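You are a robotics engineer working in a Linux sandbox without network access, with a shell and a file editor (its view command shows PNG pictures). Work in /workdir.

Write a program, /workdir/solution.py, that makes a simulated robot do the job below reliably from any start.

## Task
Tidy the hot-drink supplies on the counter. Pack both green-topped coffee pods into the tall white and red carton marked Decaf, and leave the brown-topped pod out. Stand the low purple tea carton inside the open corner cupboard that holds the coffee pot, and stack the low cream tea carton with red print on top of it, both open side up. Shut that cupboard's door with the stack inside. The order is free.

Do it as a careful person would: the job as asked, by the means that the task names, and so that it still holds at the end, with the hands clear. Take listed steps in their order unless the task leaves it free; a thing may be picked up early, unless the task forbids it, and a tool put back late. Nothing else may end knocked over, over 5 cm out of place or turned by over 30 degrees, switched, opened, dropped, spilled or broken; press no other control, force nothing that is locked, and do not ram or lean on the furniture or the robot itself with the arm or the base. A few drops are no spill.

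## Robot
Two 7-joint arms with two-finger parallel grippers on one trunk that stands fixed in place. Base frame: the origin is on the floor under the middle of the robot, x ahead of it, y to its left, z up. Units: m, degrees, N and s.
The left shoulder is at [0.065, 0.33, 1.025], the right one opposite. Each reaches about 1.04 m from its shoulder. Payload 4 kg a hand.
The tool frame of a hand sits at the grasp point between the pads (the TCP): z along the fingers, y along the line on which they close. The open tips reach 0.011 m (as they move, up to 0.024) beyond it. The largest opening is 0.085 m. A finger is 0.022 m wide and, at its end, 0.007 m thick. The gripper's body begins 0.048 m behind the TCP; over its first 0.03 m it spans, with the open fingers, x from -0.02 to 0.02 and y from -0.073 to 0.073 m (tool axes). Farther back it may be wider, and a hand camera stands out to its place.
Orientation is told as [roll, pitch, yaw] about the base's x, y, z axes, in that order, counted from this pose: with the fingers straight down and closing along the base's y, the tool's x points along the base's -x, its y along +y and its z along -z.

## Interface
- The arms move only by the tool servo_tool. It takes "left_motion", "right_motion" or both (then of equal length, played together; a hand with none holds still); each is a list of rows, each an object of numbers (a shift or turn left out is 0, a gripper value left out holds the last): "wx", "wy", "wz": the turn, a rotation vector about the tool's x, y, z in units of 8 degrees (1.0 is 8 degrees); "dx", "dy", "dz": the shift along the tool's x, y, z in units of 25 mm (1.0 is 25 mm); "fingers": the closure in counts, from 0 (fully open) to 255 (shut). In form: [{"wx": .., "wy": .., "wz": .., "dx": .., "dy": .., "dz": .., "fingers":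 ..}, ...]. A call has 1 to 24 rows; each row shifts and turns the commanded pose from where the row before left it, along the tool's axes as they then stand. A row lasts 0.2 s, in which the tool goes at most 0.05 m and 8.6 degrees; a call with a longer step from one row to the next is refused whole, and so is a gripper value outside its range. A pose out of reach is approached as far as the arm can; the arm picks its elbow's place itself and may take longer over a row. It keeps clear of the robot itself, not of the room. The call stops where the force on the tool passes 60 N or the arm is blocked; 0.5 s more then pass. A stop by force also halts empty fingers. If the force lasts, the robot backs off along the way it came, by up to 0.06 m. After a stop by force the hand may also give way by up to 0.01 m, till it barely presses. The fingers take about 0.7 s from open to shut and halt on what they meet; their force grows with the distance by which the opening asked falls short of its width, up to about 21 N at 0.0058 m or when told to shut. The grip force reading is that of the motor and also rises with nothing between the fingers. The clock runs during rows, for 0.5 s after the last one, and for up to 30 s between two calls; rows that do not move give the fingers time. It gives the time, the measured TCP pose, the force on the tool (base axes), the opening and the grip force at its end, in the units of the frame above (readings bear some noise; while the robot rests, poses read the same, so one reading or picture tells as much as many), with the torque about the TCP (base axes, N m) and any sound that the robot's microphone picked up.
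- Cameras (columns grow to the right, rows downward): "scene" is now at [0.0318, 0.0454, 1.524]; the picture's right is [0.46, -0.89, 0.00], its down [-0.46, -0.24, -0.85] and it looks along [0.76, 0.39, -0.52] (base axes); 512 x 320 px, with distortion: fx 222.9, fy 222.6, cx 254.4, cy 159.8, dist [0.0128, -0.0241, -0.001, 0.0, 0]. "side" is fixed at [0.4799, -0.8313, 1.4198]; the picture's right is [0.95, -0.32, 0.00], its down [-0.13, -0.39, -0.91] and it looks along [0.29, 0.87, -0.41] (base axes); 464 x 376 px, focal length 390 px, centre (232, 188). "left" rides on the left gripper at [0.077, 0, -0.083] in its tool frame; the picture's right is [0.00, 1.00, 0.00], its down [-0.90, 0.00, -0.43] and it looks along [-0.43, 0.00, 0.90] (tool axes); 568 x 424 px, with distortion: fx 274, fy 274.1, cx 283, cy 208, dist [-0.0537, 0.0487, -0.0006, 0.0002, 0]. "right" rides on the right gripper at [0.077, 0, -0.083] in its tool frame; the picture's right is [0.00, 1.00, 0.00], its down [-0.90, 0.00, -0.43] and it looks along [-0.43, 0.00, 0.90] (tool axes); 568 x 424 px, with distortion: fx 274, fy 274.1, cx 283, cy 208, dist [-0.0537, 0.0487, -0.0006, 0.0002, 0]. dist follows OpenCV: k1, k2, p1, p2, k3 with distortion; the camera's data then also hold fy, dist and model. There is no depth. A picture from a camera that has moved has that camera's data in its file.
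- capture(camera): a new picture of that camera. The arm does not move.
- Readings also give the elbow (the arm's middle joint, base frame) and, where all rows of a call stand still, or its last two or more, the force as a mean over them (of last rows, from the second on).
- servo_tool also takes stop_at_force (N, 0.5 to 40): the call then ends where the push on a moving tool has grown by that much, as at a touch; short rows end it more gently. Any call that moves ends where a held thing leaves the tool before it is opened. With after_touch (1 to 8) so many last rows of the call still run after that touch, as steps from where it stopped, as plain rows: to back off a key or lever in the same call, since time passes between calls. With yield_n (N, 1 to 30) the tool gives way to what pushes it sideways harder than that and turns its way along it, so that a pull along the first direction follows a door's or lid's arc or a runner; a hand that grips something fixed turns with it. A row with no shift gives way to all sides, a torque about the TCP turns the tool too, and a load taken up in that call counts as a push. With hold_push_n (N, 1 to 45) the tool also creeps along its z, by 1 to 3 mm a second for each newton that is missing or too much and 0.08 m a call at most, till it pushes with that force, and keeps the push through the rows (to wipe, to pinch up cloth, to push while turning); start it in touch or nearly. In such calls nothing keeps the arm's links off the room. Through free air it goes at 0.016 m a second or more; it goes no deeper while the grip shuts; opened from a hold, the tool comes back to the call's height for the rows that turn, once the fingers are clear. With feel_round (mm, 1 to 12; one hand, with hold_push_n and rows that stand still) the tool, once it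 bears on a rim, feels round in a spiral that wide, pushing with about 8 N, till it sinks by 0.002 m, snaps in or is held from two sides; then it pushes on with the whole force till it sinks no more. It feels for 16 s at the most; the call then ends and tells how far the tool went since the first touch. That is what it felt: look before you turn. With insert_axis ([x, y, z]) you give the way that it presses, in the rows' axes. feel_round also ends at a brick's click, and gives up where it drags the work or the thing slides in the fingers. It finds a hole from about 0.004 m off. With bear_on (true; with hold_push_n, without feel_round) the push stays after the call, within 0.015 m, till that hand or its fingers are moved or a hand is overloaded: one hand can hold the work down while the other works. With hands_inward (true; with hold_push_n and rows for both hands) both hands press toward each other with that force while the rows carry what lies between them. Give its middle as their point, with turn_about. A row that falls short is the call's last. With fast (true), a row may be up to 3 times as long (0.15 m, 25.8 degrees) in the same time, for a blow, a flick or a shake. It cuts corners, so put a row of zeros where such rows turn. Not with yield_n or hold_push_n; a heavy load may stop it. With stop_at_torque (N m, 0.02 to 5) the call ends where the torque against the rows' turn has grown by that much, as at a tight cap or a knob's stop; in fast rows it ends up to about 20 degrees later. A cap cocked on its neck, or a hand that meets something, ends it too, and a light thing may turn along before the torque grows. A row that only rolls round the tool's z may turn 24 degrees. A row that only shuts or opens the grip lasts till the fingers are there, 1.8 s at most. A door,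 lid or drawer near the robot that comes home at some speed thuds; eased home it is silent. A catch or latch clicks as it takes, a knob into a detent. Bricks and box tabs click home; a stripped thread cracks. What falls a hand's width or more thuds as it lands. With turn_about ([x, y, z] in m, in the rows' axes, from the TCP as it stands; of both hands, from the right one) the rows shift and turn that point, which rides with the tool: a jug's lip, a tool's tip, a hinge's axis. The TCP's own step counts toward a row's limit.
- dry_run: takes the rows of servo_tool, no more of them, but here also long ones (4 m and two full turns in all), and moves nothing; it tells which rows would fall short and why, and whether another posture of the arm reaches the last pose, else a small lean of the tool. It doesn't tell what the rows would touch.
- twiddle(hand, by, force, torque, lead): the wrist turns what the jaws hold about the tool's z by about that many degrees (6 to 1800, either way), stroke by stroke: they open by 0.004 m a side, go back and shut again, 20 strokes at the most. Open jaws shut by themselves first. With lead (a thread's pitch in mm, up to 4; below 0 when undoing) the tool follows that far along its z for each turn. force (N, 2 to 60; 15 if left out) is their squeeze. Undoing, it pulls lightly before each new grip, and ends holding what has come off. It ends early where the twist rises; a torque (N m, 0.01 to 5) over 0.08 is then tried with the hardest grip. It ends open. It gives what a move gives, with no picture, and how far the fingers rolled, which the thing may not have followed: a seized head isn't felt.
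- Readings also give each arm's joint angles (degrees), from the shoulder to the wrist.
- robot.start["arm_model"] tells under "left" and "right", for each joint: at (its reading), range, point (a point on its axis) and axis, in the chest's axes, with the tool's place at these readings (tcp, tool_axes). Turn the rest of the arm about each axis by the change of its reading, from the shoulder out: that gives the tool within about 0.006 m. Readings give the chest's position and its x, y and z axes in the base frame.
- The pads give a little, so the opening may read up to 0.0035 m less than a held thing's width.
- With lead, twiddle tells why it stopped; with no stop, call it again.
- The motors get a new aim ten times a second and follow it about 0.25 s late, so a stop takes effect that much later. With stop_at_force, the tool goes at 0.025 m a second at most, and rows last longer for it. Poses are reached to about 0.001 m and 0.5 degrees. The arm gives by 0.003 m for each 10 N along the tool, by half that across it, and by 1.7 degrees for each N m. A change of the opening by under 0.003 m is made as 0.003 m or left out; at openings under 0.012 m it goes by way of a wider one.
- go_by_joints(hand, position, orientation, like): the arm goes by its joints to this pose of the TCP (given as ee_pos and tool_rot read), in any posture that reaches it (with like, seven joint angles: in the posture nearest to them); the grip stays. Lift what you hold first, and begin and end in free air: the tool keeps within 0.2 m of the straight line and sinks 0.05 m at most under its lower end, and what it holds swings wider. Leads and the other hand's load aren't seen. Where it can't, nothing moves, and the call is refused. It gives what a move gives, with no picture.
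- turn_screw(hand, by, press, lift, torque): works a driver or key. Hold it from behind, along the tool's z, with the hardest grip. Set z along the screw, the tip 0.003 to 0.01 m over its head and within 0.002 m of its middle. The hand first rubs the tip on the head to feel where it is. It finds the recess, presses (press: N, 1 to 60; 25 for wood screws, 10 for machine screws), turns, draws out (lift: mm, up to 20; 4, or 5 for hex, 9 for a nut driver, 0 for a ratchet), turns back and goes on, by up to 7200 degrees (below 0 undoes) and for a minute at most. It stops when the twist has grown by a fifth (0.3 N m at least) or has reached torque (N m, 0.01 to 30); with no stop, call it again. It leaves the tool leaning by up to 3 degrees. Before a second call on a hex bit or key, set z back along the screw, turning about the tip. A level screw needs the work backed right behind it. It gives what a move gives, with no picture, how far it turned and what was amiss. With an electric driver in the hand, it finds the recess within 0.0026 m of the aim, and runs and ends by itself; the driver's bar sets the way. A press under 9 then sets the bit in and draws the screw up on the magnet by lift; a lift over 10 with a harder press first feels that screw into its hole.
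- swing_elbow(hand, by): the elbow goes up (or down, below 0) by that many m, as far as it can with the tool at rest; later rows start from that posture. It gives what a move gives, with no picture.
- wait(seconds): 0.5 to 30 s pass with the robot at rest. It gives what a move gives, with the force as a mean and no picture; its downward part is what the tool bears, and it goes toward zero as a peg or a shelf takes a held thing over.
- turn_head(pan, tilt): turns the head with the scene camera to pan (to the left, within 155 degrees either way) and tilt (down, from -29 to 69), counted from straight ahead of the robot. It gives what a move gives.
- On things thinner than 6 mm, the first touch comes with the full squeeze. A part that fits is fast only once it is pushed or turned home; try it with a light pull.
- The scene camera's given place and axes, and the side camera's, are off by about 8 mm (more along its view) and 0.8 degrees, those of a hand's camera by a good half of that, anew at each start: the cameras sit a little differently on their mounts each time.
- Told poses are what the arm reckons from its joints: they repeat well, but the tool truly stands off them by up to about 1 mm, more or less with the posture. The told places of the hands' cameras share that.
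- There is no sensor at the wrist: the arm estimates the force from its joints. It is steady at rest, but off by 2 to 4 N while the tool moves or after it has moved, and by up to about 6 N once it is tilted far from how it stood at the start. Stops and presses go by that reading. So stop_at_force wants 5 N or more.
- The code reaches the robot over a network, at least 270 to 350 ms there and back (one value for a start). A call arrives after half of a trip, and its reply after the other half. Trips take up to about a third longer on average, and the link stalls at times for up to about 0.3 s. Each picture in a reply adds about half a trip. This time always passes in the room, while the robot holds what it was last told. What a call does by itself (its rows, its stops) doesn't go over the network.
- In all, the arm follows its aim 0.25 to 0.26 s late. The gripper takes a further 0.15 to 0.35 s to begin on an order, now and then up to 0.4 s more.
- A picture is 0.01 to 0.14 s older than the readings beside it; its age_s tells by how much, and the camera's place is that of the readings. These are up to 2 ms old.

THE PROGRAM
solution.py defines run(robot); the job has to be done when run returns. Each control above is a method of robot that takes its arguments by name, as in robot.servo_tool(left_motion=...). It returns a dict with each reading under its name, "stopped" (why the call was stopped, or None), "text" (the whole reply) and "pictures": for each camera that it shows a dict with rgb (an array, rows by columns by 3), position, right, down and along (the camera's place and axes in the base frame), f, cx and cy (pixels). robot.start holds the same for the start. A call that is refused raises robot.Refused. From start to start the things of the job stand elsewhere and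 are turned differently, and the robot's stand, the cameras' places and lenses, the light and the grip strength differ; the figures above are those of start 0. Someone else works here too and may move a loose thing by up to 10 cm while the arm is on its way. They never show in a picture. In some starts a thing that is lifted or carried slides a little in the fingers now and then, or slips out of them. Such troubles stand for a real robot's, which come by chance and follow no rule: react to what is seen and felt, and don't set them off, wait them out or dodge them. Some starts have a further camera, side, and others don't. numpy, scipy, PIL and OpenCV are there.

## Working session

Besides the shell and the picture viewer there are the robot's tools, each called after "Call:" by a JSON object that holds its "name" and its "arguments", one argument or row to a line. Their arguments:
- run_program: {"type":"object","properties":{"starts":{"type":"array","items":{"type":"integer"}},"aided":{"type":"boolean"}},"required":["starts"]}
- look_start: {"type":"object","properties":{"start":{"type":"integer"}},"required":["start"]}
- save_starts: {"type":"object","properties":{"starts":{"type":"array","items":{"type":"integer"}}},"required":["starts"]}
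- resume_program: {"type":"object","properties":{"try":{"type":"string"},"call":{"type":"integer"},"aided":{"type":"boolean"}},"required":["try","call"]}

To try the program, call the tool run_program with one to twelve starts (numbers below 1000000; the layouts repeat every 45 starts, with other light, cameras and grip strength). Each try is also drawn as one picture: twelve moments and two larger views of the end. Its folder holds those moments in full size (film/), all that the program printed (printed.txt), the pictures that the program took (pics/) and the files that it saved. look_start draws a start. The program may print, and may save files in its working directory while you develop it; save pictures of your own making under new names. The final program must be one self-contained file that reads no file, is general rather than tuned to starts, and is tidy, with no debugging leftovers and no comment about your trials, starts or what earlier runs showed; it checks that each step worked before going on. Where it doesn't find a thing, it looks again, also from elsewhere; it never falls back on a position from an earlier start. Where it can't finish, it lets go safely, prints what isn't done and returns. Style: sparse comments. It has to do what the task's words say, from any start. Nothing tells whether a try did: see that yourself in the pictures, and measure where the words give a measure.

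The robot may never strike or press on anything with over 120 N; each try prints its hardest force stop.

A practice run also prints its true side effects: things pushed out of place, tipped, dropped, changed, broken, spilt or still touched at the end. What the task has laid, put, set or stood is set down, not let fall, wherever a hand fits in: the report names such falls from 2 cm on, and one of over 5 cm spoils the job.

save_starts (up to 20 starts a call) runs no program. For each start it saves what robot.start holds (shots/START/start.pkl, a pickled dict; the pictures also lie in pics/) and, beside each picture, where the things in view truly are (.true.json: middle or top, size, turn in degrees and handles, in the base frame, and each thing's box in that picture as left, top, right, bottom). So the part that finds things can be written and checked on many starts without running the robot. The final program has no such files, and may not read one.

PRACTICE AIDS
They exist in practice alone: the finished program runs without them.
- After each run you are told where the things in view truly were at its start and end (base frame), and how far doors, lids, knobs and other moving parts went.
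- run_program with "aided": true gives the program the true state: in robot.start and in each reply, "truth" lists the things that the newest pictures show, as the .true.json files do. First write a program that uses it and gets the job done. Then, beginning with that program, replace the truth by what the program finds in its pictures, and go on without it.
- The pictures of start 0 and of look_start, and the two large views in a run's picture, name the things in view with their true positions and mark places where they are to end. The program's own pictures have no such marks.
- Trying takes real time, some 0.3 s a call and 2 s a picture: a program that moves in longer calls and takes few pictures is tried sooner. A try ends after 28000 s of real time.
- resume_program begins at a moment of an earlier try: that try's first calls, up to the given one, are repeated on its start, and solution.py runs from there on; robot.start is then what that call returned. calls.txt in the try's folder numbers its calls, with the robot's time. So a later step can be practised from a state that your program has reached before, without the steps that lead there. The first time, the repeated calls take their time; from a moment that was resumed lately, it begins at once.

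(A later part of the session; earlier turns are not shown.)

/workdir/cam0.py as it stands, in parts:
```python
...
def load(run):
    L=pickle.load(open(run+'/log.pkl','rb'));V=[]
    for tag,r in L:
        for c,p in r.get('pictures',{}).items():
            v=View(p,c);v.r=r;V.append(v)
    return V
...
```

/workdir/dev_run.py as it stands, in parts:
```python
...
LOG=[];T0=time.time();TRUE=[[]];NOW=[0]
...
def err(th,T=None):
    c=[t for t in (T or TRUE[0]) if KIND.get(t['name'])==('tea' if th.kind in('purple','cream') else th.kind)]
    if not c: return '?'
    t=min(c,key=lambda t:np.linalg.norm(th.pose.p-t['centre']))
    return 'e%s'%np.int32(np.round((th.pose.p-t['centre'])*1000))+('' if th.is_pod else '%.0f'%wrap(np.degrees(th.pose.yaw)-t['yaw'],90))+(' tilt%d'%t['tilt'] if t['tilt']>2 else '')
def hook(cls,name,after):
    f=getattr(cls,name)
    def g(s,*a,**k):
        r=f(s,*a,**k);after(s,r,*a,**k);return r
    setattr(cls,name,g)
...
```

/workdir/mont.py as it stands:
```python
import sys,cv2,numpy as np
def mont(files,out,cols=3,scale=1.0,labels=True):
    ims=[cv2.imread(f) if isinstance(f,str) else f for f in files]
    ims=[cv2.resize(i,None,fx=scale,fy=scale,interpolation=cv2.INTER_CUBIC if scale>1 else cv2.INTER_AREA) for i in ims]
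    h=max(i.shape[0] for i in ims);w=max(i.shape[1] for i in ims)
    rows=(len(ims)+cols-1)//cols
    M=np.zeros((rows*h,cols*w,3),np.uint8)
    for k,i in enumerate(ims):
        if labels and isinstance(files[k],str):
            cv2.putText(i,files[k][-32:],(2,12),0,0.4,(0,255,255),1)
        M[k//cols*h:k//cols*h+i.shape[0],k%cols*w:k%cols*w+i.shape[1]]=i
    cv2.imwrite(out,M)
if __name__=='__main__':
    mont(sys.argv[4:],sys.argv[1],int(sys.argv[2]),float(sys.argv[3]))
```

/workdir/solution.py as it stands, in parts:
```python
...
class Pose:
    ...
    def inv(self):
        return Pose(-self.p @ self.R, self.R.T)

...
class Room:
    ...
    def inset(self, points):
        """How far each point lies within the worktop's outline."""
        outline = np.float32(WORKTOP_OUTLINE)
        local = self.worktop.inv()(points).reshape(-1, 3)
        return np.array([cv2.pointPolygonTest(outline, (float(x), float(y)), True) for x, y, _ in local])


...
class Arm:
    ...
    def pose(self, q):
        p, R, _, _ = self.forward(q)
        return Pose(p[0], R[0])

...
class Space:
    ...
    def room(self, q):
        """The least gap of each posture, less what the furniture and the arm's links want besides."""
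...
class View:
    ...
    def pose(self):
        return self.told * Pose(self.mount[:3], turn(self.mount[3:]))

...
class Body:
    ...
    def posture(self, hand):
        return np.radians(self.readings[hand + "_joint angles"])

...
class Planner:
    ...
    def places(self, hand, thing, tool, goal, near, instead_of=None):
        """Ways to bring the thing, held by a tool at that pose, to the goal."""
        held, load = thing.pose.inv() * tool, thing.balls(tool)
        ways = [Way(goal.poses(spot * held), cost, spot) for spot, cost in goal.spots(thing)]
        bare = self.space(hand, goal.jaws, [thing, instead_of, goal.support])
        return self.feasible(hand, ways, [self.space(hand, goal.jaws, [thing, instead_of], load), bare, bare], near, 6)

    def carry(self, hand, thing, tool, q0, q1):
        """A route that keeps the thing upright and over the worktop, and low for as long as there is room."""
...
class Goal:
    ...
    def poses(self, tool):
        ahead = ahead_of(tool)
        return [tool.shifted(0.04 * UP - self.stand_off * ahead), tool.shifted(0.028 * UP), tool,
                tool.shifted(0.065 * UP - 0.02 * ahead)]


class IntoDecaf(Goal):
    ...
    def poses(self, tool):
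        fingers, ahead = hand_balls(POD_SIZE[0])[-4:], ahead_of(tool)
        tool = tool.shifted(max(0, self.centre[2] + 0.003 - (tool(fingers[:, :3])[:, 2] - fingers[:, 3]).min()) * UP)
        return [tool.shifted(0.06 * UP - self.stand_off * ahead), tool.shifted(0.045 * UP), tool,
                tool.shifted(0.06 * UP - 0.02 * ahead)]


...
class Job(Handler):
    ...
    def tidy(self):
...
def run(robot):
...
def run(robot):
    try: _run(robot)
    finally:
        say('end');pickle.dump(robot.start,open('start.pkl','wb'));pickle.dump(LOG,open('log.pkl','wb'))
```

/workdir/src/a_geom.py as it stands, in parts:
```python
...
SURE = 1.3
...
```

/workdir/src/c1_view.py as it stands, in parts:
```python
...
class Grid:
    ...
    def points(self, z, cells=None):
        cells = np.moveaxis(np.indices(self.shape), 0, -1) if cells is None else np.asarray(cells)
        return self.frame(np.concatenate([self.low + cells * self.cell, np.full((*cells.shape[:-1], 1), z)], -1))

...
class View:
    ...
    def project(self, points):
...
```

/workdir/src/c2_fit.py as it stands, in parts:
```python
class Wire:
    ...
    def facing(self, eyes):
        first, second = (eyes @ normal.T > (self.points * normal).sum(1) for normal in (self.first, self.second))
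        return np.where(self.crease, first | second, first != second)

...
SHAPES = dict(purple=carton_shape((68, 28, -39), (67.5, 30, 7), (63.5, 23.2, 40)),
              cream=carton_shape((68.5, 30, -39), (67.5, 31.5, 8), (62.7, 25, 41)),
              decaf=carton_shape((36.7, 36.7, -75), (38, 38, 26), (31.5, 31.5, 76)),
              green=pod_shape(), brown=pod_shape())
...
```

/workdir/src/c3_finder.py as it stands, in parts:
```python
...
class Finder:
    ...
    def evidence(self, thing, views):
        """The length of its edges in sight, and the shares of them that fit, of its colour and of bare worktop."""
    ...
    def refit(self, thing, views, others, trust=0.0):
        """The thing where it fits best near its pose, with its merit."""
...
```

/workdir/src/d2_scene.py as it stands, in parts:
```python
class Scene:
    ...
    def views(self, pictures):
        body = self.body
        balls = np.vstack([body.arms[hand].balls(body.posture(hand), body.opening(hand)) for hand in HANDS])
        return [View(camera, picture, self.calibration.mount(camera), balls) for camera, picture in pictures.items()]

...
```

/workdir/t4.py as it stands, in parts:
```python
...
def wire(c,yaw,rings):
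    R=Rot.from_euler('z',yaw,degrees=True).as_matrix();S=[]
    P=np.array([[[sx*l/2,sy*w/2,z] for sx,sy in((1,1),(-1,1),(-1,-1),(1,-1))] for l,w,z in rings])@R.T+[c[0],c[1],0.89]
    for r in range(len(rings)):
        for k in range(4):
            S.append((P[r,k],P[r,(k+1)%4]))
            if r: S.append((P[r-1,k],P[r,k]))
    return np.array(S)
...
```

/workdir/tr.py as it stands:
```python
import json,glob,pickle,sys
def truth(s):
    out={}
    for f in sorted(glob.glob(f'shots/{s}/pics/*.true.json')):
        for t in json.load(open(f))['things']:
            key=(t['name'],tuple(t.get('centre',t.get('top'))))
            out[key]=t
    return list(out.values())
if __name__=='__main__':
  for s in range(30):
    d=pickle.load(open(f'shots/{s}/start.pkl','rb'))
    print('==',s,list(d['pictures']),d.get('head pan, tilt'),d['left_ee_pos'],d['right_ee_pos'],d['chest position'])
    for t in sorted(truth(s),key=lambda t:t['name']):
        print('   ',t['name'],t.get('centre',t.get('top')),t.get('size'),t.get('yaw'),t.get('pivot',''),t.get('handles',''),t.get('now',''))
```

Call:
{"name": "run_program", "arguments": {
  "starts": [24],
  "aided": true
}}

```text
start 24: the program ran to its end; ended at 840 s after 302 calls; force stops 0; side effects: none; picture: runs/018_start24/film.png
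truly, at the start (base frame, m): decaf coffee pod middle [0.539, -0.468, 0.91], turned 49.0 degrees; coffee pod box middle [0.459, -0.739, 0.965], turned -173.0 degrees; decaf coffee pod middle [0.296, -0.55, 0.91], turned 86.0 degrees; tea box middle [0.735, -0.486, 0.929], turned -86.0 degrees; appliance garage top [1.047, -0.022, 0.91], turned -90.0 degrees; tea box middle [0.381, -0.395, 0.929], turned -142.0 degrees; appliance garage door middle [0.653, 0.175, 1.098], turned to 95.0 degrees (shut 0.0, open 95.0); microwave stop button middle [0.586, 0.188, 1.385], slid to -0.0 (shut 0.0, open 0.002); microwave start button middle [0.617, 0.157, 1.385], slid to -0.0 (shut 0.0, open 0.002); dark roast coffee pod middle [0.34, -0.662, 0.91], turned -135.0 degrees
truly, at the end (base frame, m): decaf coffee pod middle [0.47, -0.741, 0.913], turned 66.0 degrees; coffee pod box middle [0.459, -0.739, 0.965], turned -173.0 degrees; decaf coffee pod middle [0.467, -0.728, 0.953], turned 116.0 degrees; tea box middle [0.966, -0.073, 0.947], turned 0.0 degrees; tea box middle [0.963, -0.072, 1.028], turned -180.0 degrees; appliance garage door middle [0.848, -0.023, 1.098], turned to -0.0 degrees (shut 0.0, open 95.0); microwave door middle [0.415, 0.381, 1.5], turned to 0.0 degrees (shut 0.0, open 100.0); microwave turntable middle [0.549, 0.503, 1.378], turned to 0.0 degrees (shut 0.0, open 90.0); microwave stop button middle [0.586, 0.188, 1.385], slid to -0.0 (shut 0.0, open 0.002); microwave start button middle [0.617, 0.157, 1.385], slid to -0.0 (shut 0.0, open 0.002); microwave time dial middle [0.595, 0.166, 1.507], turned to 0.0 degrees (shut 0.0, open 330.0)
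truly, parts that move: appliance garage door turns from 0 (shut) to 95 (open) degrees: 95 at the start, -0 to 95 on the way, -0 at the end; microwave stop button slides from 0 (shut) to 2 (open) mm: -0 at the start, -0 to -0 on the way, -0 at the end; microwave start button slides from 0 (shut) to 2 (open) mm: -0 at the start, -0 to -0 on the way, -0 at the end; utensil cabinet top drawer slides from 0 (shut) to 390 (open) mm: 0 at the start, 0 to 0 on the way, 0 at the end; microwave door turns from 0 (shut) to 100 (open) degrees: 0 at the start, 0 to 0 on the way, 0 at the end; microwave turntable turns from 0 (shut) to 90 (open) degrees: 0 at the start, 0 to 0 on the way, 0 at the end; corner cabinet drawer slides from 0 (shut) to 380 (open) mm: 0 at the start, 0 to 0 on the way, 0 at the end; utensil cabinet middle drawer slides from 0 (shut) to 390 (open) mm: 0 at the start, 0 to 0 on the way, 0 at the end
 e[0 0 0]
the brown pod is no longer where it was
[131 t407 r781]    descend -2
[157 t471 r877] stock 9 views; purple [ 0.4  -0.05  0.93] e[1 0 0]0; decaf [ 0.38 -0.43  0.96] e[0 1 0]-1; cream [ 0.08 -0.24  0.93] e[ 0 -1  0]-0; brown [ 0.24 -0.46  0.91] e[0 0 0]; green [ 0.33 -0.52  0.91] e[1 0 0]
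[157 t471 r878] move green pod IntoDecaf right 60 0.078 0.46
[161 t488 r900]    follow green m6.8 e[1 0 0] 
[167 t499 r915]    squeeze m6.4 0.0484 17.3
[169 t501 r919]    hold m4.1 e[0 0 1] F18
[171 t505 r926]    hold m4.1 e[ 0 -1  1] F18
[171 t505 r927]    follow decaf m4.9 e[0 1 0]-0 
[173 t509 r933]    hold m4.0 e[0 0 1] F19
[175 t514 r941]    descend None
[179 t519 r949]    follow decaf m4.8 e[0 1 0]-0 
[179 t519 r951] move purple carton OnShelf right 39 0.085 0.59
[183 t536 r972]    follow purple m6.8 e[0 0 0]-1 
[189 t546 r985]    squeeze m1.4 0.0644 11.1
[191 t548 r990]    hold m3.5 e[ 0  1 -4]0 F11
[193 t554 r1003]    hold m5.0 e[ -4   0 -14]-1 F11
[195 t559 r1012]    hold m4.8 e[ -3   0 -14]-1 F11
[197 t564 r1020]    descend None
nothing bears the purple carton
[201 t576 r1040]    descend None
[222 t621 r1113] stock 9 views; decaf [ 0.38 -0.43  0.96] e[0 0 0]-1; cream [ 0.08 -0.24  0.93] e[1 0 0]-0; brown [ 0.24 -0.46  0.91] e[0 0 0]; purple [0.08 0.16 0.93] e[-1 -1  0]-1
[222 t621 r1114] move purple carton OnShelf right 46 0.085 0.58
[224 t632 r1129]    follow purple m5.6 e[-1  0  0]-0 
[230 t642 r1145]    squeeze m4.6 0.0644 10.6
[232 t644 r1151]    hold m5.6 e[ 0  0 -3]0 F11
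[234 t648 r1160]    hold m5.8 e[-1  0 -3]0 F11
[236 t653 r1171]    hold m5.9 e[-1 -1 -3]0 F11
[238 t658 r1181]    descend -4
[242 t664 r1192]    follow purple m6.7 e[-2 -2  2]-1 
[242 t664 r1193] move cream carton OnPurple right 32 0.085 1.07
[245 t676 r1210]    follow cream m6.1 e[ 0 -2  0]-0 
[251 t686 r1226]    squeeze m4.4 0.0648 12.0
[253 t688 r1231]    hold m3.8 e[ 1 -2  0]-0 F12
[256 t698 r1257]    hold m3.2 e[ 0 -2 -1]-1 F12
[258 t702 r1264]    hold m3.5 e[ 0 -3  1]-0 F12
[259 t705 r1272]    follow purple m5.6 e[-1 -1  2]0 
[261 t709 r1284]    hold m4.4 e[ 2 -2  1]-0 F13
[263 t714 r1294]    descend 1
[267 t721 r1306]    follow cream m7.5 e[ 2  0 -1]0 
[288 t774 r1389] stock 9 views; decaf [ 0.38 -0.43  0.96] e[1 1 0]-1; cream [0.27 0.4  1.03] e[ 4  1 -1]1; brown [ 0.24 -0.46  0.91] e[0 0 0]; purple [0.27 0.4  0.95] e[-3 -1  2]1
[288 t774 r1399] door left [ 0.    0.65  0.    1.2  -0.45]
[296 t821 r1474]    heard click
[297 t823 r1477] door at 0.0
Done.
[302 t840 r1501] end
```

```bash
cd /workdir; cat runs/018_start24/printed.txt | head -70
```

```text
[18 t54 r98] room e [ 4. -4.] -0.1
[21 t69 r120]    travel missed right servo_tool None
[23 t71 r127] room e [3. 2.] 0.2
[23 t71 r143] stock 9 views; purple [ 0.4  -0.05  0.93] e[ 1 -1  0]-0; decaf [ 0.38 -0.43  0.96] e[0 0 0]-1; cream [ 0.08 -0.24  0.93] e[ 0 -1  0]-0; brown [ 0.24 -0.46  0.91] e[0 0 0]; green [ 0.25 -0.18  0.91] e[0 0 0]; green [ 0.13 -0.41  0.91] e[0 0 0]
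[23 t71 r144] move green pod IntoDecaf right 60 0.078 0.41
[27 t100 r192]    follow green m5.9 e[0 0 0] 
the fingers met something on their way to the green pod
[54 t166 r315] stock 9 views; purple [ 0.4  -0.05  0.93] e[2 0 0]0; decaf [ 0.38 -0.43  0.96] e[0 1 0]-0; cream [ 0.08 -0.24  0.93] e[0 0 0]-0; brown [ 0.24 -0.46  0.91] e[0 0 0]; green [ 0.13 -0.41  0.91] e[0 0 0]; green [ 0.19 -0.16  0.91] e[0 1 0]
[54 t166 r348] move green pod IntoDecaf right 60 0.078 0.62
[58 t208 r402]    follow green m6.5 e[1 0 0] 
[64 t219 r418]    squeeze m5.8 0.0484 18.5
[66 t220 r423]    hold m4.2 e[0 0 1] F18
there is no way to carry the green pod
[67 t255 r521]    descend 1
[92 t314 r616] stock 9 views; purple [ 0.4  -0.05  0.93] e[1 0 0]0; decaf [ 0.38 -0.43  0.96] e[0 0 0]-1; cream [ 0.08 -0.24  0.93] e[ 1 -1  0]-0; brown [ 0.24 -0.46  0.91] e[0 0 0]; green [ 0.19 -0.16  0.91] e[1 0 0]; green [ 0.13 -0.41  0.91] e[1 0 0]
[92 t314 r617] move green pod IntoDecaf right 74 0.078 0.38
[97 t335 r650]    follow green m5.9 e[0 0 0] 
[103 t346 r668]    squeeze m6.5 0.0484 18.1
[105 t347 r673]    hold m4.9 e[-2 -1 -3] F18
[107 t353 r686]    hold m5.0 e[-2  1 -2] F18
[107 t353 r687]    follow decaf m4.4 e[0 1 0]-0 
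[109 t357 r695]    hold m5.2 e[-1  2 -2] F18
[111 t362 r706]    descend None
[112 t364 r709]    heard thud
[115 t368 r716]    follow decaf m4.4 e[0 1 0]-0 
[115 t368 r717] move green pod IntoDecaf right 74 0.078 0.33
[118 t374 r727]    follow green m6.7 e[1 0 0] 
[124 t385 r742]    squeeze m6.9 0.0489 17.7
[126 t387 r747]    hold m5.0 e[-2  1 -2] F18
[128 t393 r758]    hold m4.9 e[-3  0 -3] F18
[128 t393 r758]    low merit brown -1.2 e[0 0 0]
the brown pod is no longer where it was
[131 t407 r781]    descend -2
[157 t471 r877] stock 9 views; purple [ 0.4  -0.05  0.93] e[1 0 0]0; decaf [ 0.38 -0.43  0.96] e[0 1 0]-1; cream [ 0.08 -0.24  0.93] e[ 0 -1  0]-0; brown [ 0.24 -0.46  0.91] e[0 0 0]; green [ 0.33 -0.52  0.91] e[1 0 0]
[157 t471 r878] move green pod IntoDecaf right 60 0.078 0.46
[161 t488 r900]    follow green m6.8 e[1 0 0] 
[167 t499 r915]    squeeze m6.4 0.0484 17.3
[169 t501 r919]    hold m4.1 e[0 0 1] F18
[171 t505 r926]    hold m4.1 e[ 0 -1  1] F18
[171 t505 r927]    follow decaf m4.9 e[0 1 0]-0 
[173 t509 r933]    hold m4.0 e[0 0 1] F19
[175 t514 r941]    descend None
[179 t519 r949]    follow decaf m4.8 e[0 1 0]-0 
[179 t519 r951] move purple carton OnShelf right 39 0.085 0.59
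[183 t536 r972]    follow purple m6.8 e[0 0 0]-1 
[189 t546 r985]    squeeze m1.4 0.0644 11.1
[191 t548 r990]    hold m3.5 e[ 0  1 -4]0 F11
[193 t554 r1003]    hold m5.0 e[ -4   0 -14]-1 F11
[195 t559 r1012]    hold m4.8 e[ -3   0 -14]-1 F11
[197 t564 r1020]    descend None
nothing bears the purple carton
[201 t576 r1040]    descend None
[222 t621 r1113] stock 9 views; decaf [ 0.38 -0.43  0.96] e[0 0 0]-1; cream [ 0.08 -0.24  0.93] e[1 0 0]-0; brown [ 0.24 -0.46  0.91] e[0 0 0]; purple [0.08 0.16 0.93] e[-1 -1  0]-1
[222 t621 r1114] move purple carton OnShelf right 46 0.085 0.58
[224 t632 r1129]    follow purple m5.6 e[-1  0  0]-0 
[230 t642 r1145]    squeeze m4.6 0.0644 10.6
[232 t644 r1151]    hold m5.6 e[ 0  0 -3]0 F11
[234 t648 r1160]    hold m5.8 e[-1  0 -3]0 F11
[236 t653 r1171]    hold m5.9 e[-1 -1 -3]0 F11
[238 t658 r1181]    descend -4
[242 t664 r1192]    follow purple m6.7 e[-2 -2  2]-1 
[242 t664 r1193] move cream carton OnPurple right 32 0.085 1.07
[245 t676 r1210]    follow cream m6.1 e[ 0 -2  0]-0 
[251 t686 r1226]    squeeze m4.4 0.0648 12.0
[253 t688 r1231]    hold m3.8 e[ 1 -2  0]-0 F12
[256 t698 r1257]    hold m3.2 e[ 0 -2 -1]-1 F12
[258 t702 r1264]    hold m3.5 e[ 0 -3  1]-0 F12
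[259 t705 r1272]    follow purple m5.6 e[-1 -1  2]0 
[261 t709 r1284]    hold m4.4 e[ 2 -2  1]-0 F13
[263 t714 r1294]    descend 1
```

View /workdir/runs/018_start24/film.png

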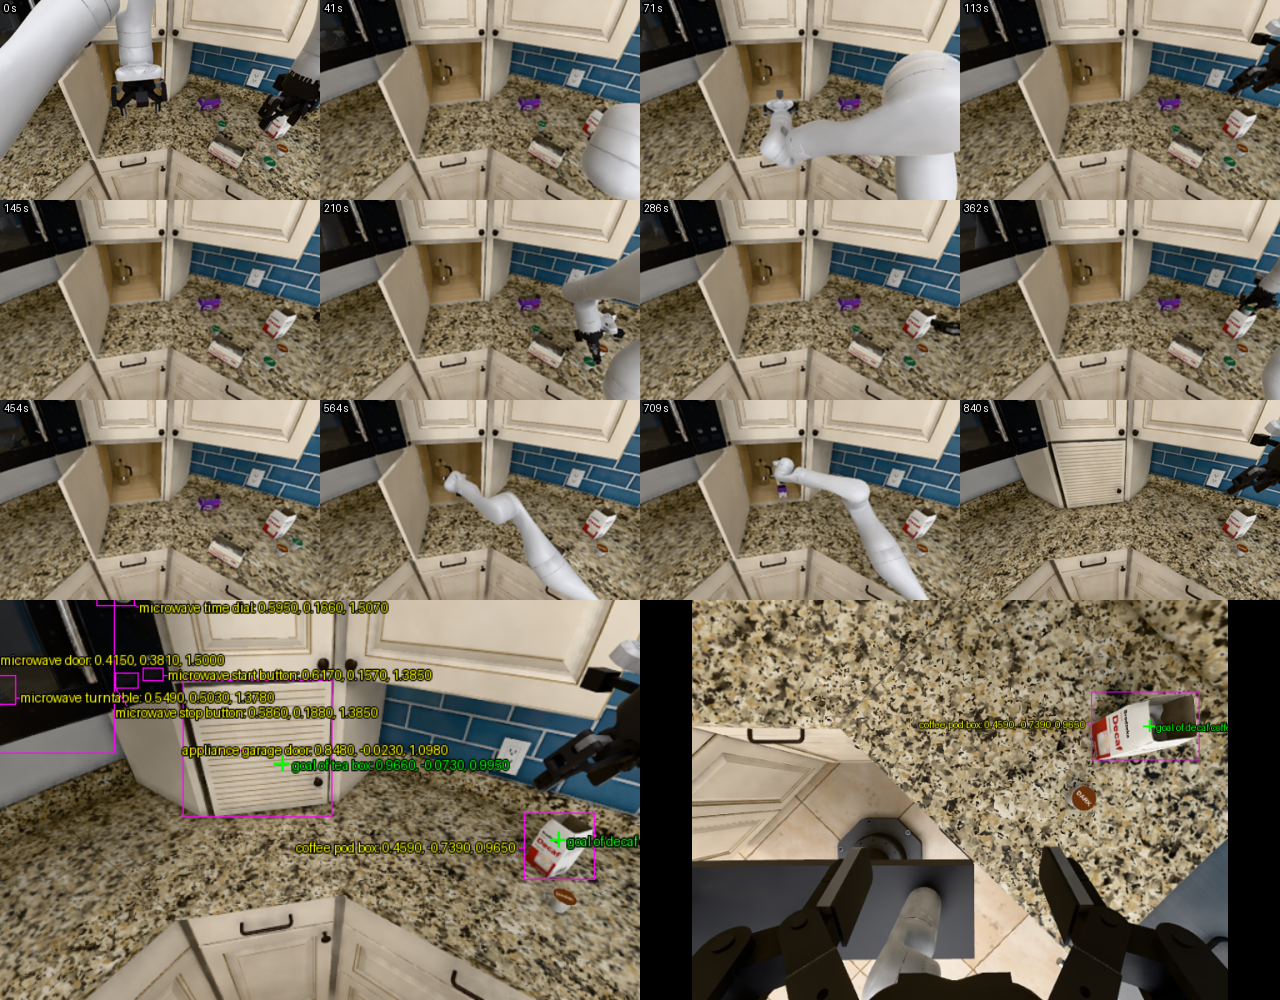

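```bash
cd /workdir; cat lg.py; cat off.py; cat t10.py; python lg.py runs/018_start24 0 70 | cut -c1-250
```

```text
import pickle,sys,numpy as np
np.set_printoptions(precision=3,suppress=True,linewidth=220)
L=pickle.load(open(sys.argv[1]+'/log.pkl','rb'));a,b=map(int,sys.argv[2:4])
for i,(c,r) in list(enumerate(L))[a:b]:
    A=r['args'];h=A.get('hand') or A.get('camera') or ('left' if 'left_motion' in A else 'right')
    s=f"{i} {c[:5]} {h} t={r.get('t',0):.0f}"
    if c!='capture' and h+'_ee_pos' in r: s+=f" {r[h+'_ee_pos']} F{r[h+'_force']} op{r[h+'_opening']} {(r['stopped'] or '')[:70]}"
    if 'like' in A: s+=' dq%.0f'%abs(np.array(A['like'])-r[h+'_joint angles']).max()
    if len(sys.argv)>4:
        T=r.get('truth') or [];T=T['things'] if isinstance(T,dict) else T
        s+=' '+str([(t['centre'],t.get('yaw'),t.get('tilt')) for t in T if sys.argv[4] in t['name']])
    print(s)
import pickle,sys,time,glob,os
os.environ['OMP_NUM_THREADS']=os.environ['OPENBLAS_NUM_THREADS']='1'
for f in sorted(glob.glob('src/[a-d]*.py')): exec(open(f).read())
from tr import truth
from mont import mont
np.set_printoptions(precision=3,suppress=True,linewidth=200)
def tlist(r):
    T=r.get('truth') or []
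    return T['things'] if isinstance(T,dict) else T
def world(T):
    g=[t for t in T if t['name']=='appliance garage'][0]
    yaw=np.radians(g['yaw']+90);c=np.array(g['top'])-0.19*heading(yaw)
    return Room(Pose.flat(c[0],c[1],yaw))
def mkviews(st,r,mounts):
    arms={h:Arm(st,h) for h in HANDS}
    balls=np.vstack([arms[h].balls(np.radians(r[h+'_joint angles']),r[h+'_opening']) for h in HANDS])
    return [View(c,p,mounts.setdefault(c,np.zeros(6)),balls) for c,p in r.get('pictures',{}).items()]
def getstart(run):
    if os.path.exists(run+'/start.pkl'): return pickle.load(open(run+'/start.pkl','rb'))
    return pickle.load(open('shots/%s/start.pkl'%run.split('start')[-1],'rb'))
def runviews(run,st,M):
    r0=dict(st);V=[]
    for i,(t,r) in enumerate(pickle.load(open(run+'/log.pkl','rb'))):
        r0.update(r)
        if r.get('pictures'):
            for v in mkviews(st,r0,M): v.r=dict(r0);v.i=i;v.T=tlist(r);V.append(v)
    return V
def bgr(a): return np.uint8(np.clip(a[...,::-1],0,255)).copy()
def draw(im,v,wire,pose,col=(0,255,255),k=1):
    f=wire.facing(pose.inv()(v.pose.p))
    for p in v.project(pose(wire.points[f])): cv2.circle(im,tuple(np.int32(((p+.5)*k-.5)*16)),8,col,-1,cv2.LINE_AA,4)
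def prep(run,n=8):
    st=getstart(run);C=Calibration()
    V0=mkviews(st,st,C.mounts);V=runviews(run,st,C.mounts)
    R=world(truth(int(run.split('start')[-1])))
    C.add([v for v in V0 if v.camera in HANDS]+V[:n],R)
    return st,R,V0,V
def tpose(t): return Pose(t['centre'],turn(UP*np.radians(t['yaw'])))
from off import *
run=sys.argv[1];st=getstart(run);V=runviews(run,st,{})
a,b=map(int,sys.argv[2:4])
print(len(V),[v.i for v in V[a:b]])
mont([bgr(v.rgb) for v in V[a:b]],'v/m.png',3,float(sys.argv[4]) if len(sys.argv)>4 else 1)
0 servo right t=10 [0.291, -0.4051, 1.2751] F[-0.6, 1.1, 0.0] op0.0853 
1 servo right t=14 [0.3101, -0.4205, 1.3007] F[-0.3, 1.5, -1.5] op0.0853 
2 go_by left t=19 [0.4903, -0.1845, 1.1101] F[1.3, 0.2, 1.2] op0.0853  dq2
3 captu left t=0
4 servo left t=23 [0.462, -0.4342, 1.1263] F[1.6, 0.5, -0.4] op0.0853 
5 captu left t=0
6 servo left t=29 [0.4028, 0.0446, 1.2741] F[1.8, -0.1, 0.8] op0.0853 
7 servo left t=33 [0.2615, 0.3311, 1.2989] F[0.0, -1.0, 0.1] op0.0853 
8 go_by right t=41 [0.1882, -0.4194, 1.1687] F[-1.2, 0.0, -0.2] op0.0853  dq3
9 captu right t=0
10 servo right t=44 [0.2211, -0.6005, 1.1984] F[-0.3, -0.2, -2.1] op0.0853 
11 captu right t=0
12 servo right t=47 [0.0543, -0.5821, 1.1092] F[0.4, 1.6, -1.1] op0.0853 
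13 captu right t=0
14 servo right t=51 [0.2646, -0.5358, 1.1772] F[-0.6, 2.3, -1.1] op0.0853 
15 captu right t=0
16 servo right t=54 [0.2761, -0.3614, 1.1691] F[1.3, 2.1, -1.9] op0.0853 
17 captu right t=0
18 go_by right t=64 [0.5812, -0.2108, 1.1379] F[3.3, 3.3, -1.8] op0.0853  dq2
19 captu right t=0
20 servo right t=69 [0.5792, -0.041, 1.1014] F[1.4, 0.6, -2.4] op0.0853 
21 go_by right t=71 [0.5805, -0.0414, 1.1022] F[2.3, 1.7, -1.5] op0.0853  dq0
22 captu right t=0
23 servo right t=92 [0.5803, -0.0414, 1.1015] F[1.6, 3.1, -1.6] op0.0784 
24 servo right t=98 [0.516, -0.4611, 1.0136] F[-0.4, 1.7, -0.9] op0.0784 
25 servo right t=100 [0.4977, -0.4708, 1.0102] F[-0.1, 1.7, -0.9] op0.078 
26 captu right t=0
27 servo right t=102 [0.5372, -0.469, 0.9895] F[0.0, 1.8, -0.1] op0.0784 
28 servo right t=105 [0.5371, -0.468, 0.9468] F[-0.1, 0.7, 2.5] op0.0784 stopped in row 12 (right hand): the force on the tool changed by as mu
29 servo right t=108 [0.5378, -0.4663, 1.0462] F[0.0, 2.7, -1.2] op0.0784 
30 servo right t=109 [0.5066, -0.4704, 1.0461] F[0.4, 1.4, 0.1] op0.0784 
31 servo right t=113 [0.3097, -0.4201, 1.3007] F[0.2, 1.3, -0.9] op0.0784 
32 servo left t=119 [0.466, -0.1173, 1.1445] F[0.6, 0.9, 0.4] op0.0853 
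33 servo left t=121 [0.4934, -0.192, 1.1104] F[1.1, 0.3, -1.4] op0.0853 
34 captu left t=0
35 go_by left t=127 [0.4635, -0.4064, 1.0619] F[1.6, 0.1, 0.8] op0.0853  dq2
36 captu left t=0
37 servo left t=133 [0.3714, 0.0071, 1.2828] F[2.4, 0.7, -0.3] op0.0853 
38 servo left t=137 [0.2604, 0.3318, 1.2967] F[-0.5, 0.3, 0.4] op0.0853 
39 servo right t=141 [0.2282, -0.5247, 1.1547] F[1.1, 1.7, 0.1] op0.0784 
40 servo right t=142 [0.2286, -0.5244, 1.155] F[0.4, 0.7, -0.8] op0.0853 
41 captu right t=0
42 servo right t=145 [0.2319, -0.6119, 1.1983] F[-0.7, 0.9, 0.0] op0.0853 
43 captu right t=0
44 servo right t=149 [0.0646, -0.5956, 1.1106] F[0.3, 1.2, -1.1] op0.0853 
45 captu right t=0
46 servo right t=152 [0.2723, -0.5476, 1.1776] F[0.1, 2.1, -2.0] op0.0853 
47 captu right t=0
48 servo right t=156 [0.2829, -0.3725, 1.168] F[1.0, 0.6, -1.9] op0.0853 
49 captu right t=0
50 servo right t=161 [0.6339, -0.1779, 1.1022] F[2.4, 2.7, -3.4] op0.0853 
51 captu right t=0
52 servo right t=166 [0.5809, -0.0369, 1.1026] F[2.3, 0.8, -1.9] op0.0853 
53 captu right t=0
54 servo right t=199 [0.5799, -0.0366, 1.1016] F[1.2, 1.1, -2.8] op0.0784 
55 servo right t=205 [0.3728, -0.4641, 1.0487] F[-0.4, -0.1, -1.0] op0.0784 
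56 servo right t=208 [0.3167, -0.5139, 1.0091] F[-1.5, -0.8, 0.5] op0.078 
57 captu right t=0
58 servo right t=210 [0.2986, -0.5488, 0.9893] F[-1.6, -0.7, -0.3] op0.0784 
59 servo right t=213 [0.2979, -0.5478, 0.9344] F[-0.8, -1.7, 1.8] op0.078 
60 captu right t=0
61 servo right t=216 [0.298, -0.5477, 0.9347] F[-0.9, -1.7, 1.7] op0.0524 
62 servo right t=217 [0.298, -0.5477, 0.9347] F[-0.9, -1.8, 1.7] op0.0491 
63 servo right t=219 [0.298, -0.5477, 0.9348] F[-1.0, -1.6, 2.1] op0.0484 
64 servo right t=220 [0.298, -0.5479, 0.9802] F[-0.7, -0.7, -0.8] op0.0484 
65 captu right t=0
66 servo right t=255 [0.2984, -0.5483, 0.9348] F[-2.2, -1.5, 1.6] op0.0484 stopped in row 13 (right hand): the force on the tool changed by as mu
67 servo right t=256 [0.2983, -0.5483, 0.9348] F[-2.0, -1.9, 1.1] op0.078 
68 servo right t=258 [0.2985, -0.5484, 1.0345] F[-2.0, -2.0, -0.9] op0.078 
69 servo right t=260 [0.3145, -0.5228, 1.0351] F[-1.0, -2.6, -0.1] op0.078 
```

```bash
cd /workdir; python lg.py runs/018_start24 20 42 "decaf coffee" | cut -c1-330; sed -n 24,34p runs/018_start24/calls.txt | cut -c1-200
```

```text
20 servo right t=69 [0.5792, -0.041, 1.1014] F[1.4, 0.6, -2.4] op0.0853  [([0.539, -0.468, 0.91], 49.0, 0), ([0.296, -0.55, 0.91], 86.0, 0)]
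21 go_by right t=71 [0.5805, -0.0414, 1.1022] F[2.3, 1.7, -1.5] op0.0853  dq0 [([0.539, -0.468, 0.91], 49.0, 0), ([0.296, -0.55, 0.91], 86.0, 0)]
22 captu right t=0 [([0.539, -0.468, 0.91], 49.0, 0), ([0.296, -0.55, 0.91], 86.0, 0)]
23 servo right t=92 [0.5803, -0.0414, 1.1015] F[1.6, 3.1, -1.6] op0.0784  [([0.539, -0.468, 0.91], 49.0, 0), ([0.296, -0.55, 0.91], 86.0, 0)]
24 servo right t=98 [0.516, -0.4611, 1.0136] F[-0.4, 1.7, -0.9] op0.0784  [([0.539, -0.468, 0.91], 49.0, 0), ([0.296, -0.55, 0.91], 86.0, 0)]
25 servo right t=100 [0.4977, -0.4708, 1.0102] F[-0.1, 1.7, -0.9] op0.078  [([0.539, -0.468, 0.91], 49.0, 0), ([0.296, -0.55, 0.91], 86.0, 0)]
26 captu right t=0 [([0.539, -0.468, 0.91], 49.0, 0), ([0.296, -0.55, 0.91], 86.0, 0)]
27 servo right t=102 [0.5372, -0.469, 0.9895] F[0.0, 1.8, -0.1] op0.0784  [([0.514, -0.418, 0.91], 50.0, 0), ([0.296, -0.55, 0.91], 86.0, 0)]
28 servo right t=105 [0.5371, -0.468, 0.9468] F[-0.1, 0.7, 2.5] op0.0784 stopped in row 12 (right hand): the force on the tool changed by as mu [([0.515, -0.419, 0.91], 50.0, 1), ([0.296, -0.55, 0.91], 86.0, 0)]
29 servo right t=108 [0.5378, -0.4663, 1.0462] F[0.0, 2.7, -1.2] op0.0784  [([0.514, -0.419, 0.91], 51.0, 0), ([0.296, -0.55, 0.91], 86.0, 0)]
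30 servo right t=109 [0.5066, -0.4704, 1.0461] F[0.4, 1.4, 0.1] op0.0784  [([0.514, -0.419, 0.91], 51.0, 0), ([0.296, -0.55, 0.91], 86.0, 0)]
31 servo right t=113 [0.3097, -0.4201, 1.3007] F[0.2, 1.3, -0.9] op0.0784  [([0.514, -0.419, 0.91], 51.0, 0), ([0.296, -0.55, 0.91], 86.0, 0)]
32 servo left t=119 [0.466, -0.1173, 1.1445] F[0.6, 0.9, 0.4] op0.0853  [([0.514, -0.419, 0.91], 51.0, 0), ([0.296, -0.55, 0.91], 86.0, 0)]
33 servo left t=121 [0.4934, -0.192, 1.1104] F[1.1, 0.3, -1.4] op0.0853  [([0.514, -0.419, 0.91], 51.0, 0), ([0.296, -0.55, 0.91], 86.0, 0)]
34 captu left t=0 [([0.514, -0.419, 0.91], 51.0, 0), ([0.296, -0.55, 0.91], 86.0, 0)]
35 go_by left t=127 [0.4635, -0.4064, 1.0619] F[1.6, 0.1, 0.8] op0.0853  dq2 [([0.514, -0.419, 0.91], 51.0, 0), ([0.296, -0.55, 0.91], 86.0, 0)]
36 captu left t=0 [([0.514, -0.419, 0.91], 51.0, 0), ([0.296, -0.55, 0.91], 86.0, 0)]
37 servo left t=133 [0.3714, 0.0071, 1.2828] F[2.4, 0.7, -0.3] op0.0853  [([0.514, -0.419, 0.91], 51.0, 0), ([0.296, -0.55, 0.91], 86.0, 0)]
38 servo left t=137 [0.2604, 0.3318, 1.2967] F[-0.5, 0.3, 0.4] op0.0853  [([0.514, -0.419, 0.91], 51.0, 0), ([0.296, -0.55, 0.91], 86.0, 0)]
39 servo right t=141 [0.2282, -0.5247, 1.1547] F[1.1, 1.7, 0.1] op0.0784  [([0.514, -0.419, 0.91], 51.0, 0), ([0.296, -0.55, 0.91], 86.0, 0)]
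40 servo right t=142 [0.2286, -0.5244, 1.155] F[0.4, 0.7, -0.8] op0.0853  [([0.514, -0.419, 0.91], 51.0, 0), ([0.296, -0.55, 0.91], 86.0, 0)]
41 captu right t=0 [([0.514, -0.419, 0.91], 51.0, 0), ([0.296, -0.55, 0.91], 86.0, 0)]
24 92.5 s servo_tool
25 98.5 s servo_tool
26 99.6 s servo_tool
27 100.0 s capture
28 101.8 s servo_tool
29 105.2 s servo_tool
30 107.5 s servo_tool
31 108.9 s servo_tool
32 113.0 s servo_tool
33 118.9 s servo_tool
34 120.6 s servo_tool
```

```bash
cd /workdir; ls runs/018_start24 | head; ls -la --time-style=full-iso runs/015_start*/log.pkl runs/015_start*/start.pkl runs/018_start24/*.pkl 2>/dev/null; cp solution.py runs/018_start24/sol.py
cat > rp.py <<'EOF'
"""replay: python rp.py run [stop_call] ; with PROF=1 profiles. Leaves job in globals for `exec`ed extra script."""
import os,sys,pickle,time
os.environ['OMP_NUM_THREADS']=os.environ['OPENBLAS_NUM_THREADS']='1'
RUN=sys.argv[1];STOP=int(sys.argv[2]) if len(sys.argv)>2 else 10**9
exec(compile(open(RUN+'/sol.py').read(),RUN+'/sol.py','exec'))
class Stop(BaseException): pass
class Fake:
    class Refused(Exception): pass
    def __init__(s):
        s.start=pickle.load(open(RUN+'/start.pkl','rb'));s.L=pickle.load(open(RUN+'/log.pkl','rb'));s.i=0
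    def __getattr__(s,name):
        if name.startswith('_'): raise AttributeError(name)
        def f(**a):
            if s.i>=min(STOP,len(s.L)): raise Stop()
            c,r=s.L[s.i]
            if c!=name: print('DIVERGED',s.i,c,name);raise Stop()
            s.i+=1;return {k:v for k,v in r.items() if k!='args'}
        return f
robot=Fake();job=Job(robot)
def go():
    try: job.tidy()
    except Stop: pass
if os.environ.get('PROF'):
    import cProfile,pstats
    cProfile.run('go()','/tmp/prof');pstats.Stats('/tmp/prof').sort_stats('cumulative').print_stats('sol.py',60)
else: go()
if len(sys.argv)>3: exec(open(sys.argv[3]).read())
EOF
PROF=1 timeout 560 python rp.py runs/018_start24 2>&1 | tail -75 | cut -c1-150
```

```text
calls.txt
film
film.png
log.pkl
pics
printed.txt
solution.py
start.pkl
-rw-r--r-- 1 agent agent 30935868 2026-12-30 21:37:25.255591314 +0000 runs/015_start0/log.pkl
-rw-r--r-- 1 agent agent 22179507 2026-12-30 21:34:48.711585593 +0000 runs/015_start24/log.pkl
-rw-r--r-- 1 agent agent 67402393 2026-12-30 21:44:46.715607449 +0000 runs/015_start5/log.pkl
-rw-r--r-- 1 agent agent 68408796 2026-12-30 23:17:15.443810251 +0000 runs/018_start24/log.pkl
-rw-r--r-- 1 agent agent  2466792 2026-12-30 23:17:15.421407010 +0000 runs/018_start24/start.pkl
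[288 t774 r158] stock 9 views; decaf [ 0.38 -0.43  0.96] e[1 1 0]-1; cream [0.27 0.4  1.03] e[ 4  1 -1]1; brown [ 0.24 -0.46  0.91] e[0 0 0]; purple [
[288 t774 r169] door left [ 0.    0.65  0.    1.2  -0.45]
[296 t821 r171]    heard click
[297 t823 r171] door at 0.0
Wed Dec 30 23:21:43 2026    /tmp/prof

         22203828 function calls (22200798 primitive calls) in 170.665 seconds

   Ordered by: cumulative time
   List reduced from 689 to 235 due to restriction <'sol.py'>
   List reduced from 235 to 60 due to restriction <60>

   ncalls  tottime  percall  cumtime  percall filename:lineno(function)
        1    0.012    0.012  170.671  170.671 runs/018_start24/sol.py:1797(tidy)
  770/391    0.007    0.000  111.623    0.285 runs/018_start24/sol.py:1891(g)
      128    0.189    0.001   89.682    0.701 runs/018_start24/sol.py:370(route)
      710    0.175    0.000   87.176    0.123 runs/018_start24/sol.py:375(legs)
       24    0.008    0.000   77.080    3.212 runs/018_start24/sol.py:1275(carry)
     7148    2.037    0.000   62.056    0.009 runs/018_start24/sol.py:343(room)
        8    0.000    0.000   58.231    7.279 runs/018_start24/sol.py:1779(move)
    29280   50.603    0.002   53.257    0.002 runs/018_start24/sol.py:128(clearance)
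        7    0.001    0.000   51.068    7.295 runs/018_start24/sol.py:1653(place)
        8    0.001    0.000   44.685    5.586 runs/018_start24/sol.py:1619(bring)
        9    0.002    0.000   42.041    4.671 runs/018_start24/sol.py:1765(next_move)
        8    0.006    0.001   42.038    5.255 runs/018_start24/sol.py:1295(transfer)
     5886    4.689    0.001   41.606    0.007 runs/018_start24/sol.py:263(converge)
    44754   32.123    0.001   33.333    0.001 runs/018_start24/sol.py:247(forward)
        6    0.000    0.000   32.755    5.459 runs/018_start24/sol.py:1744(take_stock)
        6    0.000    0.000   32.742    5.457 runs/018_start24/sol.py:1052(take_stock)
     2759   10.923    0.004   30.673    0.011 runs/018_start24/sol.py:594(match)
      538    0.003    0.000   28.133    0.052 runs/018_start24/sol.py:282(level)
       16    0.000    0.000   21.650    1.353 runs/018_start24/sol.py:1045(seek)
       16    0.003    0.000   21.554    1.347 runs/018_start24/sol.py:916(search)
      244    0.174    0.001   17.973    0.074 runs/018_start24/sol.py:620(fit)
     2440    0.021    0.000   17.479    0.007 runs/018_start24/sol.py:613(scores)
    19278   12.372    0.001   17.219    0.001 runs/018_start24/sol.py:477(project)
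      216    0.005    0.000   17.095    0.079 runs/018_start24/sol.py:860(refit)
       19    0.132    0.007   16.714    0.880 runs/018_start24/sol.py:890(guesses)
      420    0.045    0.000   16.491    0.039 runs/018_start24/sol.py:1220(feasible)
      557    0.109    0.000   14.788    0.027 runs/018_start24/sol.py:356(track)
     5348    0.014    0.000   13.489    0.003 runs/018_start24/sol.py:277(solve)
     1566    1.655    0.001   13.014    0.008 runs/018_start24/sol.py:801(bare)
       55    0.006    0.000   12.588    0.229 runs/018_start24/sol.py:1524(view)
        1    0.000    0.000   12.345   12.345 runs/018_start24/sol.py:1720(get_bearings)
        1    0.000    0.000   12.289   12.289 runs/018_start24/sol.py:1839(shut_door)
        1    0.000    0.000   12.122   12.122 runs/018_start24/sol.py:1822(push_door)
       73    0.002    0.000   11.634    0.159 runs/018_start24/sol.py:1495(reach)
      220    0.002    0.000   11.150    0.051 runs/018_start24/sol.py:852(merit)
      220    0.020    0.000   11.147    0.051 runs/018_start24/sol.py:838(evidence)
        1    0.012    0.012   11.015   11.015 runs/018_start24/sol.py:1366(door_stroke)
      157    0.533    0.003    9.926    0.063 runs/018_start24/sol.py:789(grain)
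        6    0.005    0.001    9.140    1.523 runs/018_start24/sol.py:1539(survey)
       81    0.002    0.000    8.926    0.110 runs/018_start24/sol.py:1468(travel)
      172    0.020    0.000    7.797    0.045 runs/018_start24/sol.py:534(plan)
        3    0.000    0.000    7.089    2.363 runs/018_start24/sol.py:724(fit_cupboard)
      420    0.048    0.000    6.943    0.017 runs/018_start24/sol.py:288(postures)
        2    0.000    0.000    5.845    2.922 runs/018_start24/sol.py:1016(settle_room)
   113451    5.499    0.000    5.779    0.000 runs/018_start24/sol.py:96(__call__)
       26    0.003    0.000    5.719    0.220 runs/018_start24/sol.py:870(refit_held)
        8    0.001    0.000    5.609    0.701 runs/018_start24/sol.py:1567(pick)
       87    0.003    0.000    5.452    0.063 runs/018_start24/sol.py:1268(places)
    29337    0.196    0.000    5.410    0.000 runs/018_start24/sol.py:278(error)
    34582    1.255    0.000    5.305    0.000 runs/018_start24/sol.py:73(rotvec_of)
       19    0.001    0.000    4.701    0.247 runs/018_start24/sol.py:1595(check_hold)
        1    0.001    0.001    4.474    4.474 runs/018_start24/sol.py:1010(locate_room)
     8401    0.005    0.000    4.352    0.001 runs/018_start24/sol.py:436(blur)
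      110    0.029    0.000    4.337    0.039 runs/018_start24/sol.py:1254(viewpoints)
    12926    0.420    0.000    4.150    0.000 runs/018_start24/sol.py:524(at)
       94    0.000    0.000    3.962    0.042 runs/018_start24/sol.py:1067(follow_up)
      387    0.077    0.000    3.341    0.009 runs/018_start24/sol.py:1280(over)
        6    0.001    0.000    3.322    0.554 runs/018_start24/sol.py:798(learn)
        6    0.002    0.000    3.290    0.548 runs/018_start24/sol.py:1544(view_cupboard)
      491    2.133    0.004    3.270    0.007 runs/018_start24/sol.py:176(inset)
```

```bash
cd /workdir; sed -i 's#/sol.py#/solution.py#g; s#print_stats(.sol.py.#print_stats("solution.py"#' rp.py; rm runs/018_start24/sol.py
cat > x1.py <<'EOF'
import dill
EOF
cat > x1.py <<'EOF'
s=job;body=s.body;hand,thing=s.held.hand,s.held.thing
goal=IntoDecaf(s.scene)
q0=body.posture(hand);print('q0',np.degrees(q0).round())
W=s.planner.places(hand,thing,body.pose(hand),goal,q0)
print(len(W))
for w in W[:14]:
    t=time.time()
    sp,path=s.planner.carry(hand,thing,body.pose(hand),q0,w.first)
    print('%.2f'%w.cost,np.degrees(w.first).round(),s.scene.room.worktop.inv()(w.poses[0].p),'inset',s.scene.room.inset(w.poses[0].p),'room',sp.room(w.first[None]),sp.room(q0[None]),path is not None,'%.1f'%(time.time()-t))
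EOF
timeout 560 python rp.py runs/018_start24 66 x1.py 2>&1 | tail -22 | cut -c1-200
```

```text
[54 t166 r34] stock 9 views; purple [ 0.4  -0.05  0.93] e[2 0 0]0; decaf [ 0.38 -0.43  0.96] e[0 1 0]-0; cream [ 0.08 -0.24  0.93] e[0 0 0]-0; brown [ 0.24 -0.46  0.91] e[0 0 0]; green [ 0.13 -0.41  0
[54 t166 r65] move green pod IntoDecaf right 60 0.078 0.62
[58 t208 r66]    follow green m6.5 e[1 0 0] 
[64 t219 r66]    squeeze m5.8 0.0484 18.5
[66 t220 r66]    hold m4.2 e[0 0 1] F18
there is no way to carry the green pod
q0 [  22.   14.   45.  117. -157.  -61.   67.]
19
0.55 [-45.   4.  21.  96. -25.  60.  51.] [ 0.275 -0.47   1.126] inset [0.263] room [0.063] [0.069] False 7.5
0.61 [-68.  14.   6.  83. -31.  74.  76.] [ 0.296 -0.503  1.126] inset [0.23] room [0.07] [0.069] False 7.6
0.62 [-70.   4.  -6.  95. -22.  59.  48.] [ 0.275 -0.47   1.126] inset [0.263] room [0.063] [0.069] False 8.0
0.64 [-54.  29.  36.  64. -46.  98. 101.] [ 0.327 -0.528  1.126] inset [0.205] room [0.07] [0.069] False 7.5
0.68 [-66.  28.  15.  64. -37.  93.  96.] [ 0.327 -0.528  1.126] inset [0.205] room [0.07] [0.069] False 7.4
0.68 [-90.  16. -24.  82. -22.  71.  69.] [ 0.296 -0.503  1.126] inset [0.23] room [0.07] [0.069] False 7.9
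0.69 [-69.  27.  10.  64. -35.  92.  94.] [ 0.327 -0.528  1.126] inset [0.205] room [0.07] [0.069] False 7.8
0.71 [-74.  27.  -0.  63. -30.  90.  91.] [ 0.327 -0.528  1.126] inset [0.205] room [0.07] [0.069] False 8.0
0.74 [-104.    7.  -45.   94.  -15.   57.   43.] [ 0.275 -0.47   1.126] inset [0.263] room [0.063] [0.069] False 8.0
0.82 [ -25.    4.   42.   96.  153.  -61. -127.] [ 0.275 -0.47   1.126] inset [0.263] room [0.063] [0.069] False 8.8
0.90 [-104.   42.  -69.   62.   12.   85.   63.] [ 0.327 -0.528  1.126] inset [0.205] room [0.07] [0.069] False 8.5
1.05 [-11.  -2.  36. 102.  -1.  50.   5.] [ 0.267 -0.431  1.126] inset [0.267] room [0.032] [0.069] False 8.6
1.13 [-43.  -1.   6. 101.  -3.  50.   7.] [ 0.267 -0.431  1.126] inset [0.267] room [0.032] [0.069] False 8.8
1.21 [-84.  49. -47.  32.   4. 107.  87.] [ 0.365 -0.54   1.126] inset [0.193] room [0.062] [0.069] False 8.5
```

```bash
cd /workdir; cat > x2.py <<'EOF'
EOF
cat > rv.py <<'EOF'
"""replay with drawing: python rv.py run stop first  -> draws refit_held / refit(trust) results from call `first` on"""
import sys
first=int(sys.argv[3]);args=sys.argv[4:];sys.argv=sys.argv[:3]
src=open('rp.py').read().split("if os.environ.get('PROF')")[0];exec(src)
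from mont import mont
IM=[]
def bgr(a): return np.uint8(np.clip(a[...,::-1],0,255)).copy()
def draw(im,v,wire,pose,col=(0,255,255),k=1):
    f=wire.facing(pose.inv()(v.pose.p))
    for p in v.project(pose(wire.points[f])): cv2.circle(im,tuple(np.int32(((p+.5)*k-.5)*16)),12,col,-1,cv2.LINE_AA,4)
def show(v,th,m,label):
    im=bgr(v.rgb*(0.6+0.4*v.clear[...,None]));draw(im,v,SHAPES[th.kind],th.pose)
    cv2.putText(im,'%d %s %s m%.1f %s'%(len(LOG),label,th.kind,m,err(th)),(5,20),0,0.55,(255,255,0),2);IM.append(im)
def h1(s,r,th,views,*a):
    if len(LOG)>=first and 'held' in args: show(views[0],*r,'held')
def h2(s,r,th,views,others,trust=0):
    if trust and len(LOG)>=first and ('all' in args or th.kind in args or r[1]<-0.3*SURE):
        show(views[-1],*r,'refit');print(s.evidence(r[0],views))
hook(Finder,'refit_held',h1);hook(Finder,'refit',h2)
go()
mont(IM[:9],'v/m.png',3,1)
EOF
timeout 570 python rv.py runs/018_start24 197 126 held 2>&1 | tail -12 | cut -c1-200
```

```text
[171 t505 r128]    hold m4.1 e[ 0 -1  1] F18
[171 t505 r128]    follow decaf m4.9 e[0 1 0]-0 
[173 t509 r128]    hold m4.0 e[0 0 1] F19
[175 t514 r128]    descend None
[179 t519 r129]    follow decaf m4.8 e[0 1 0]-0 
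[179 t519 r131] move purple carton OnShelf right 39 0.085 0.59
[183 t536 r131]    follow purple m6.8 e[0 0 0]-1 
[189 t546 r132]    squeeze m1.4 0.0644 11.1
[191 t548 r132]    hold m3.5 e[ 0  1 -4]0 F11
[193 t554 r133]    hold m5.0 e[ -4   0 -14]-1 F11
[195 t559 r133]    hold m4.8 e[ -3   0 -14]-1 F11
[197 t564 r133]    descend None
```

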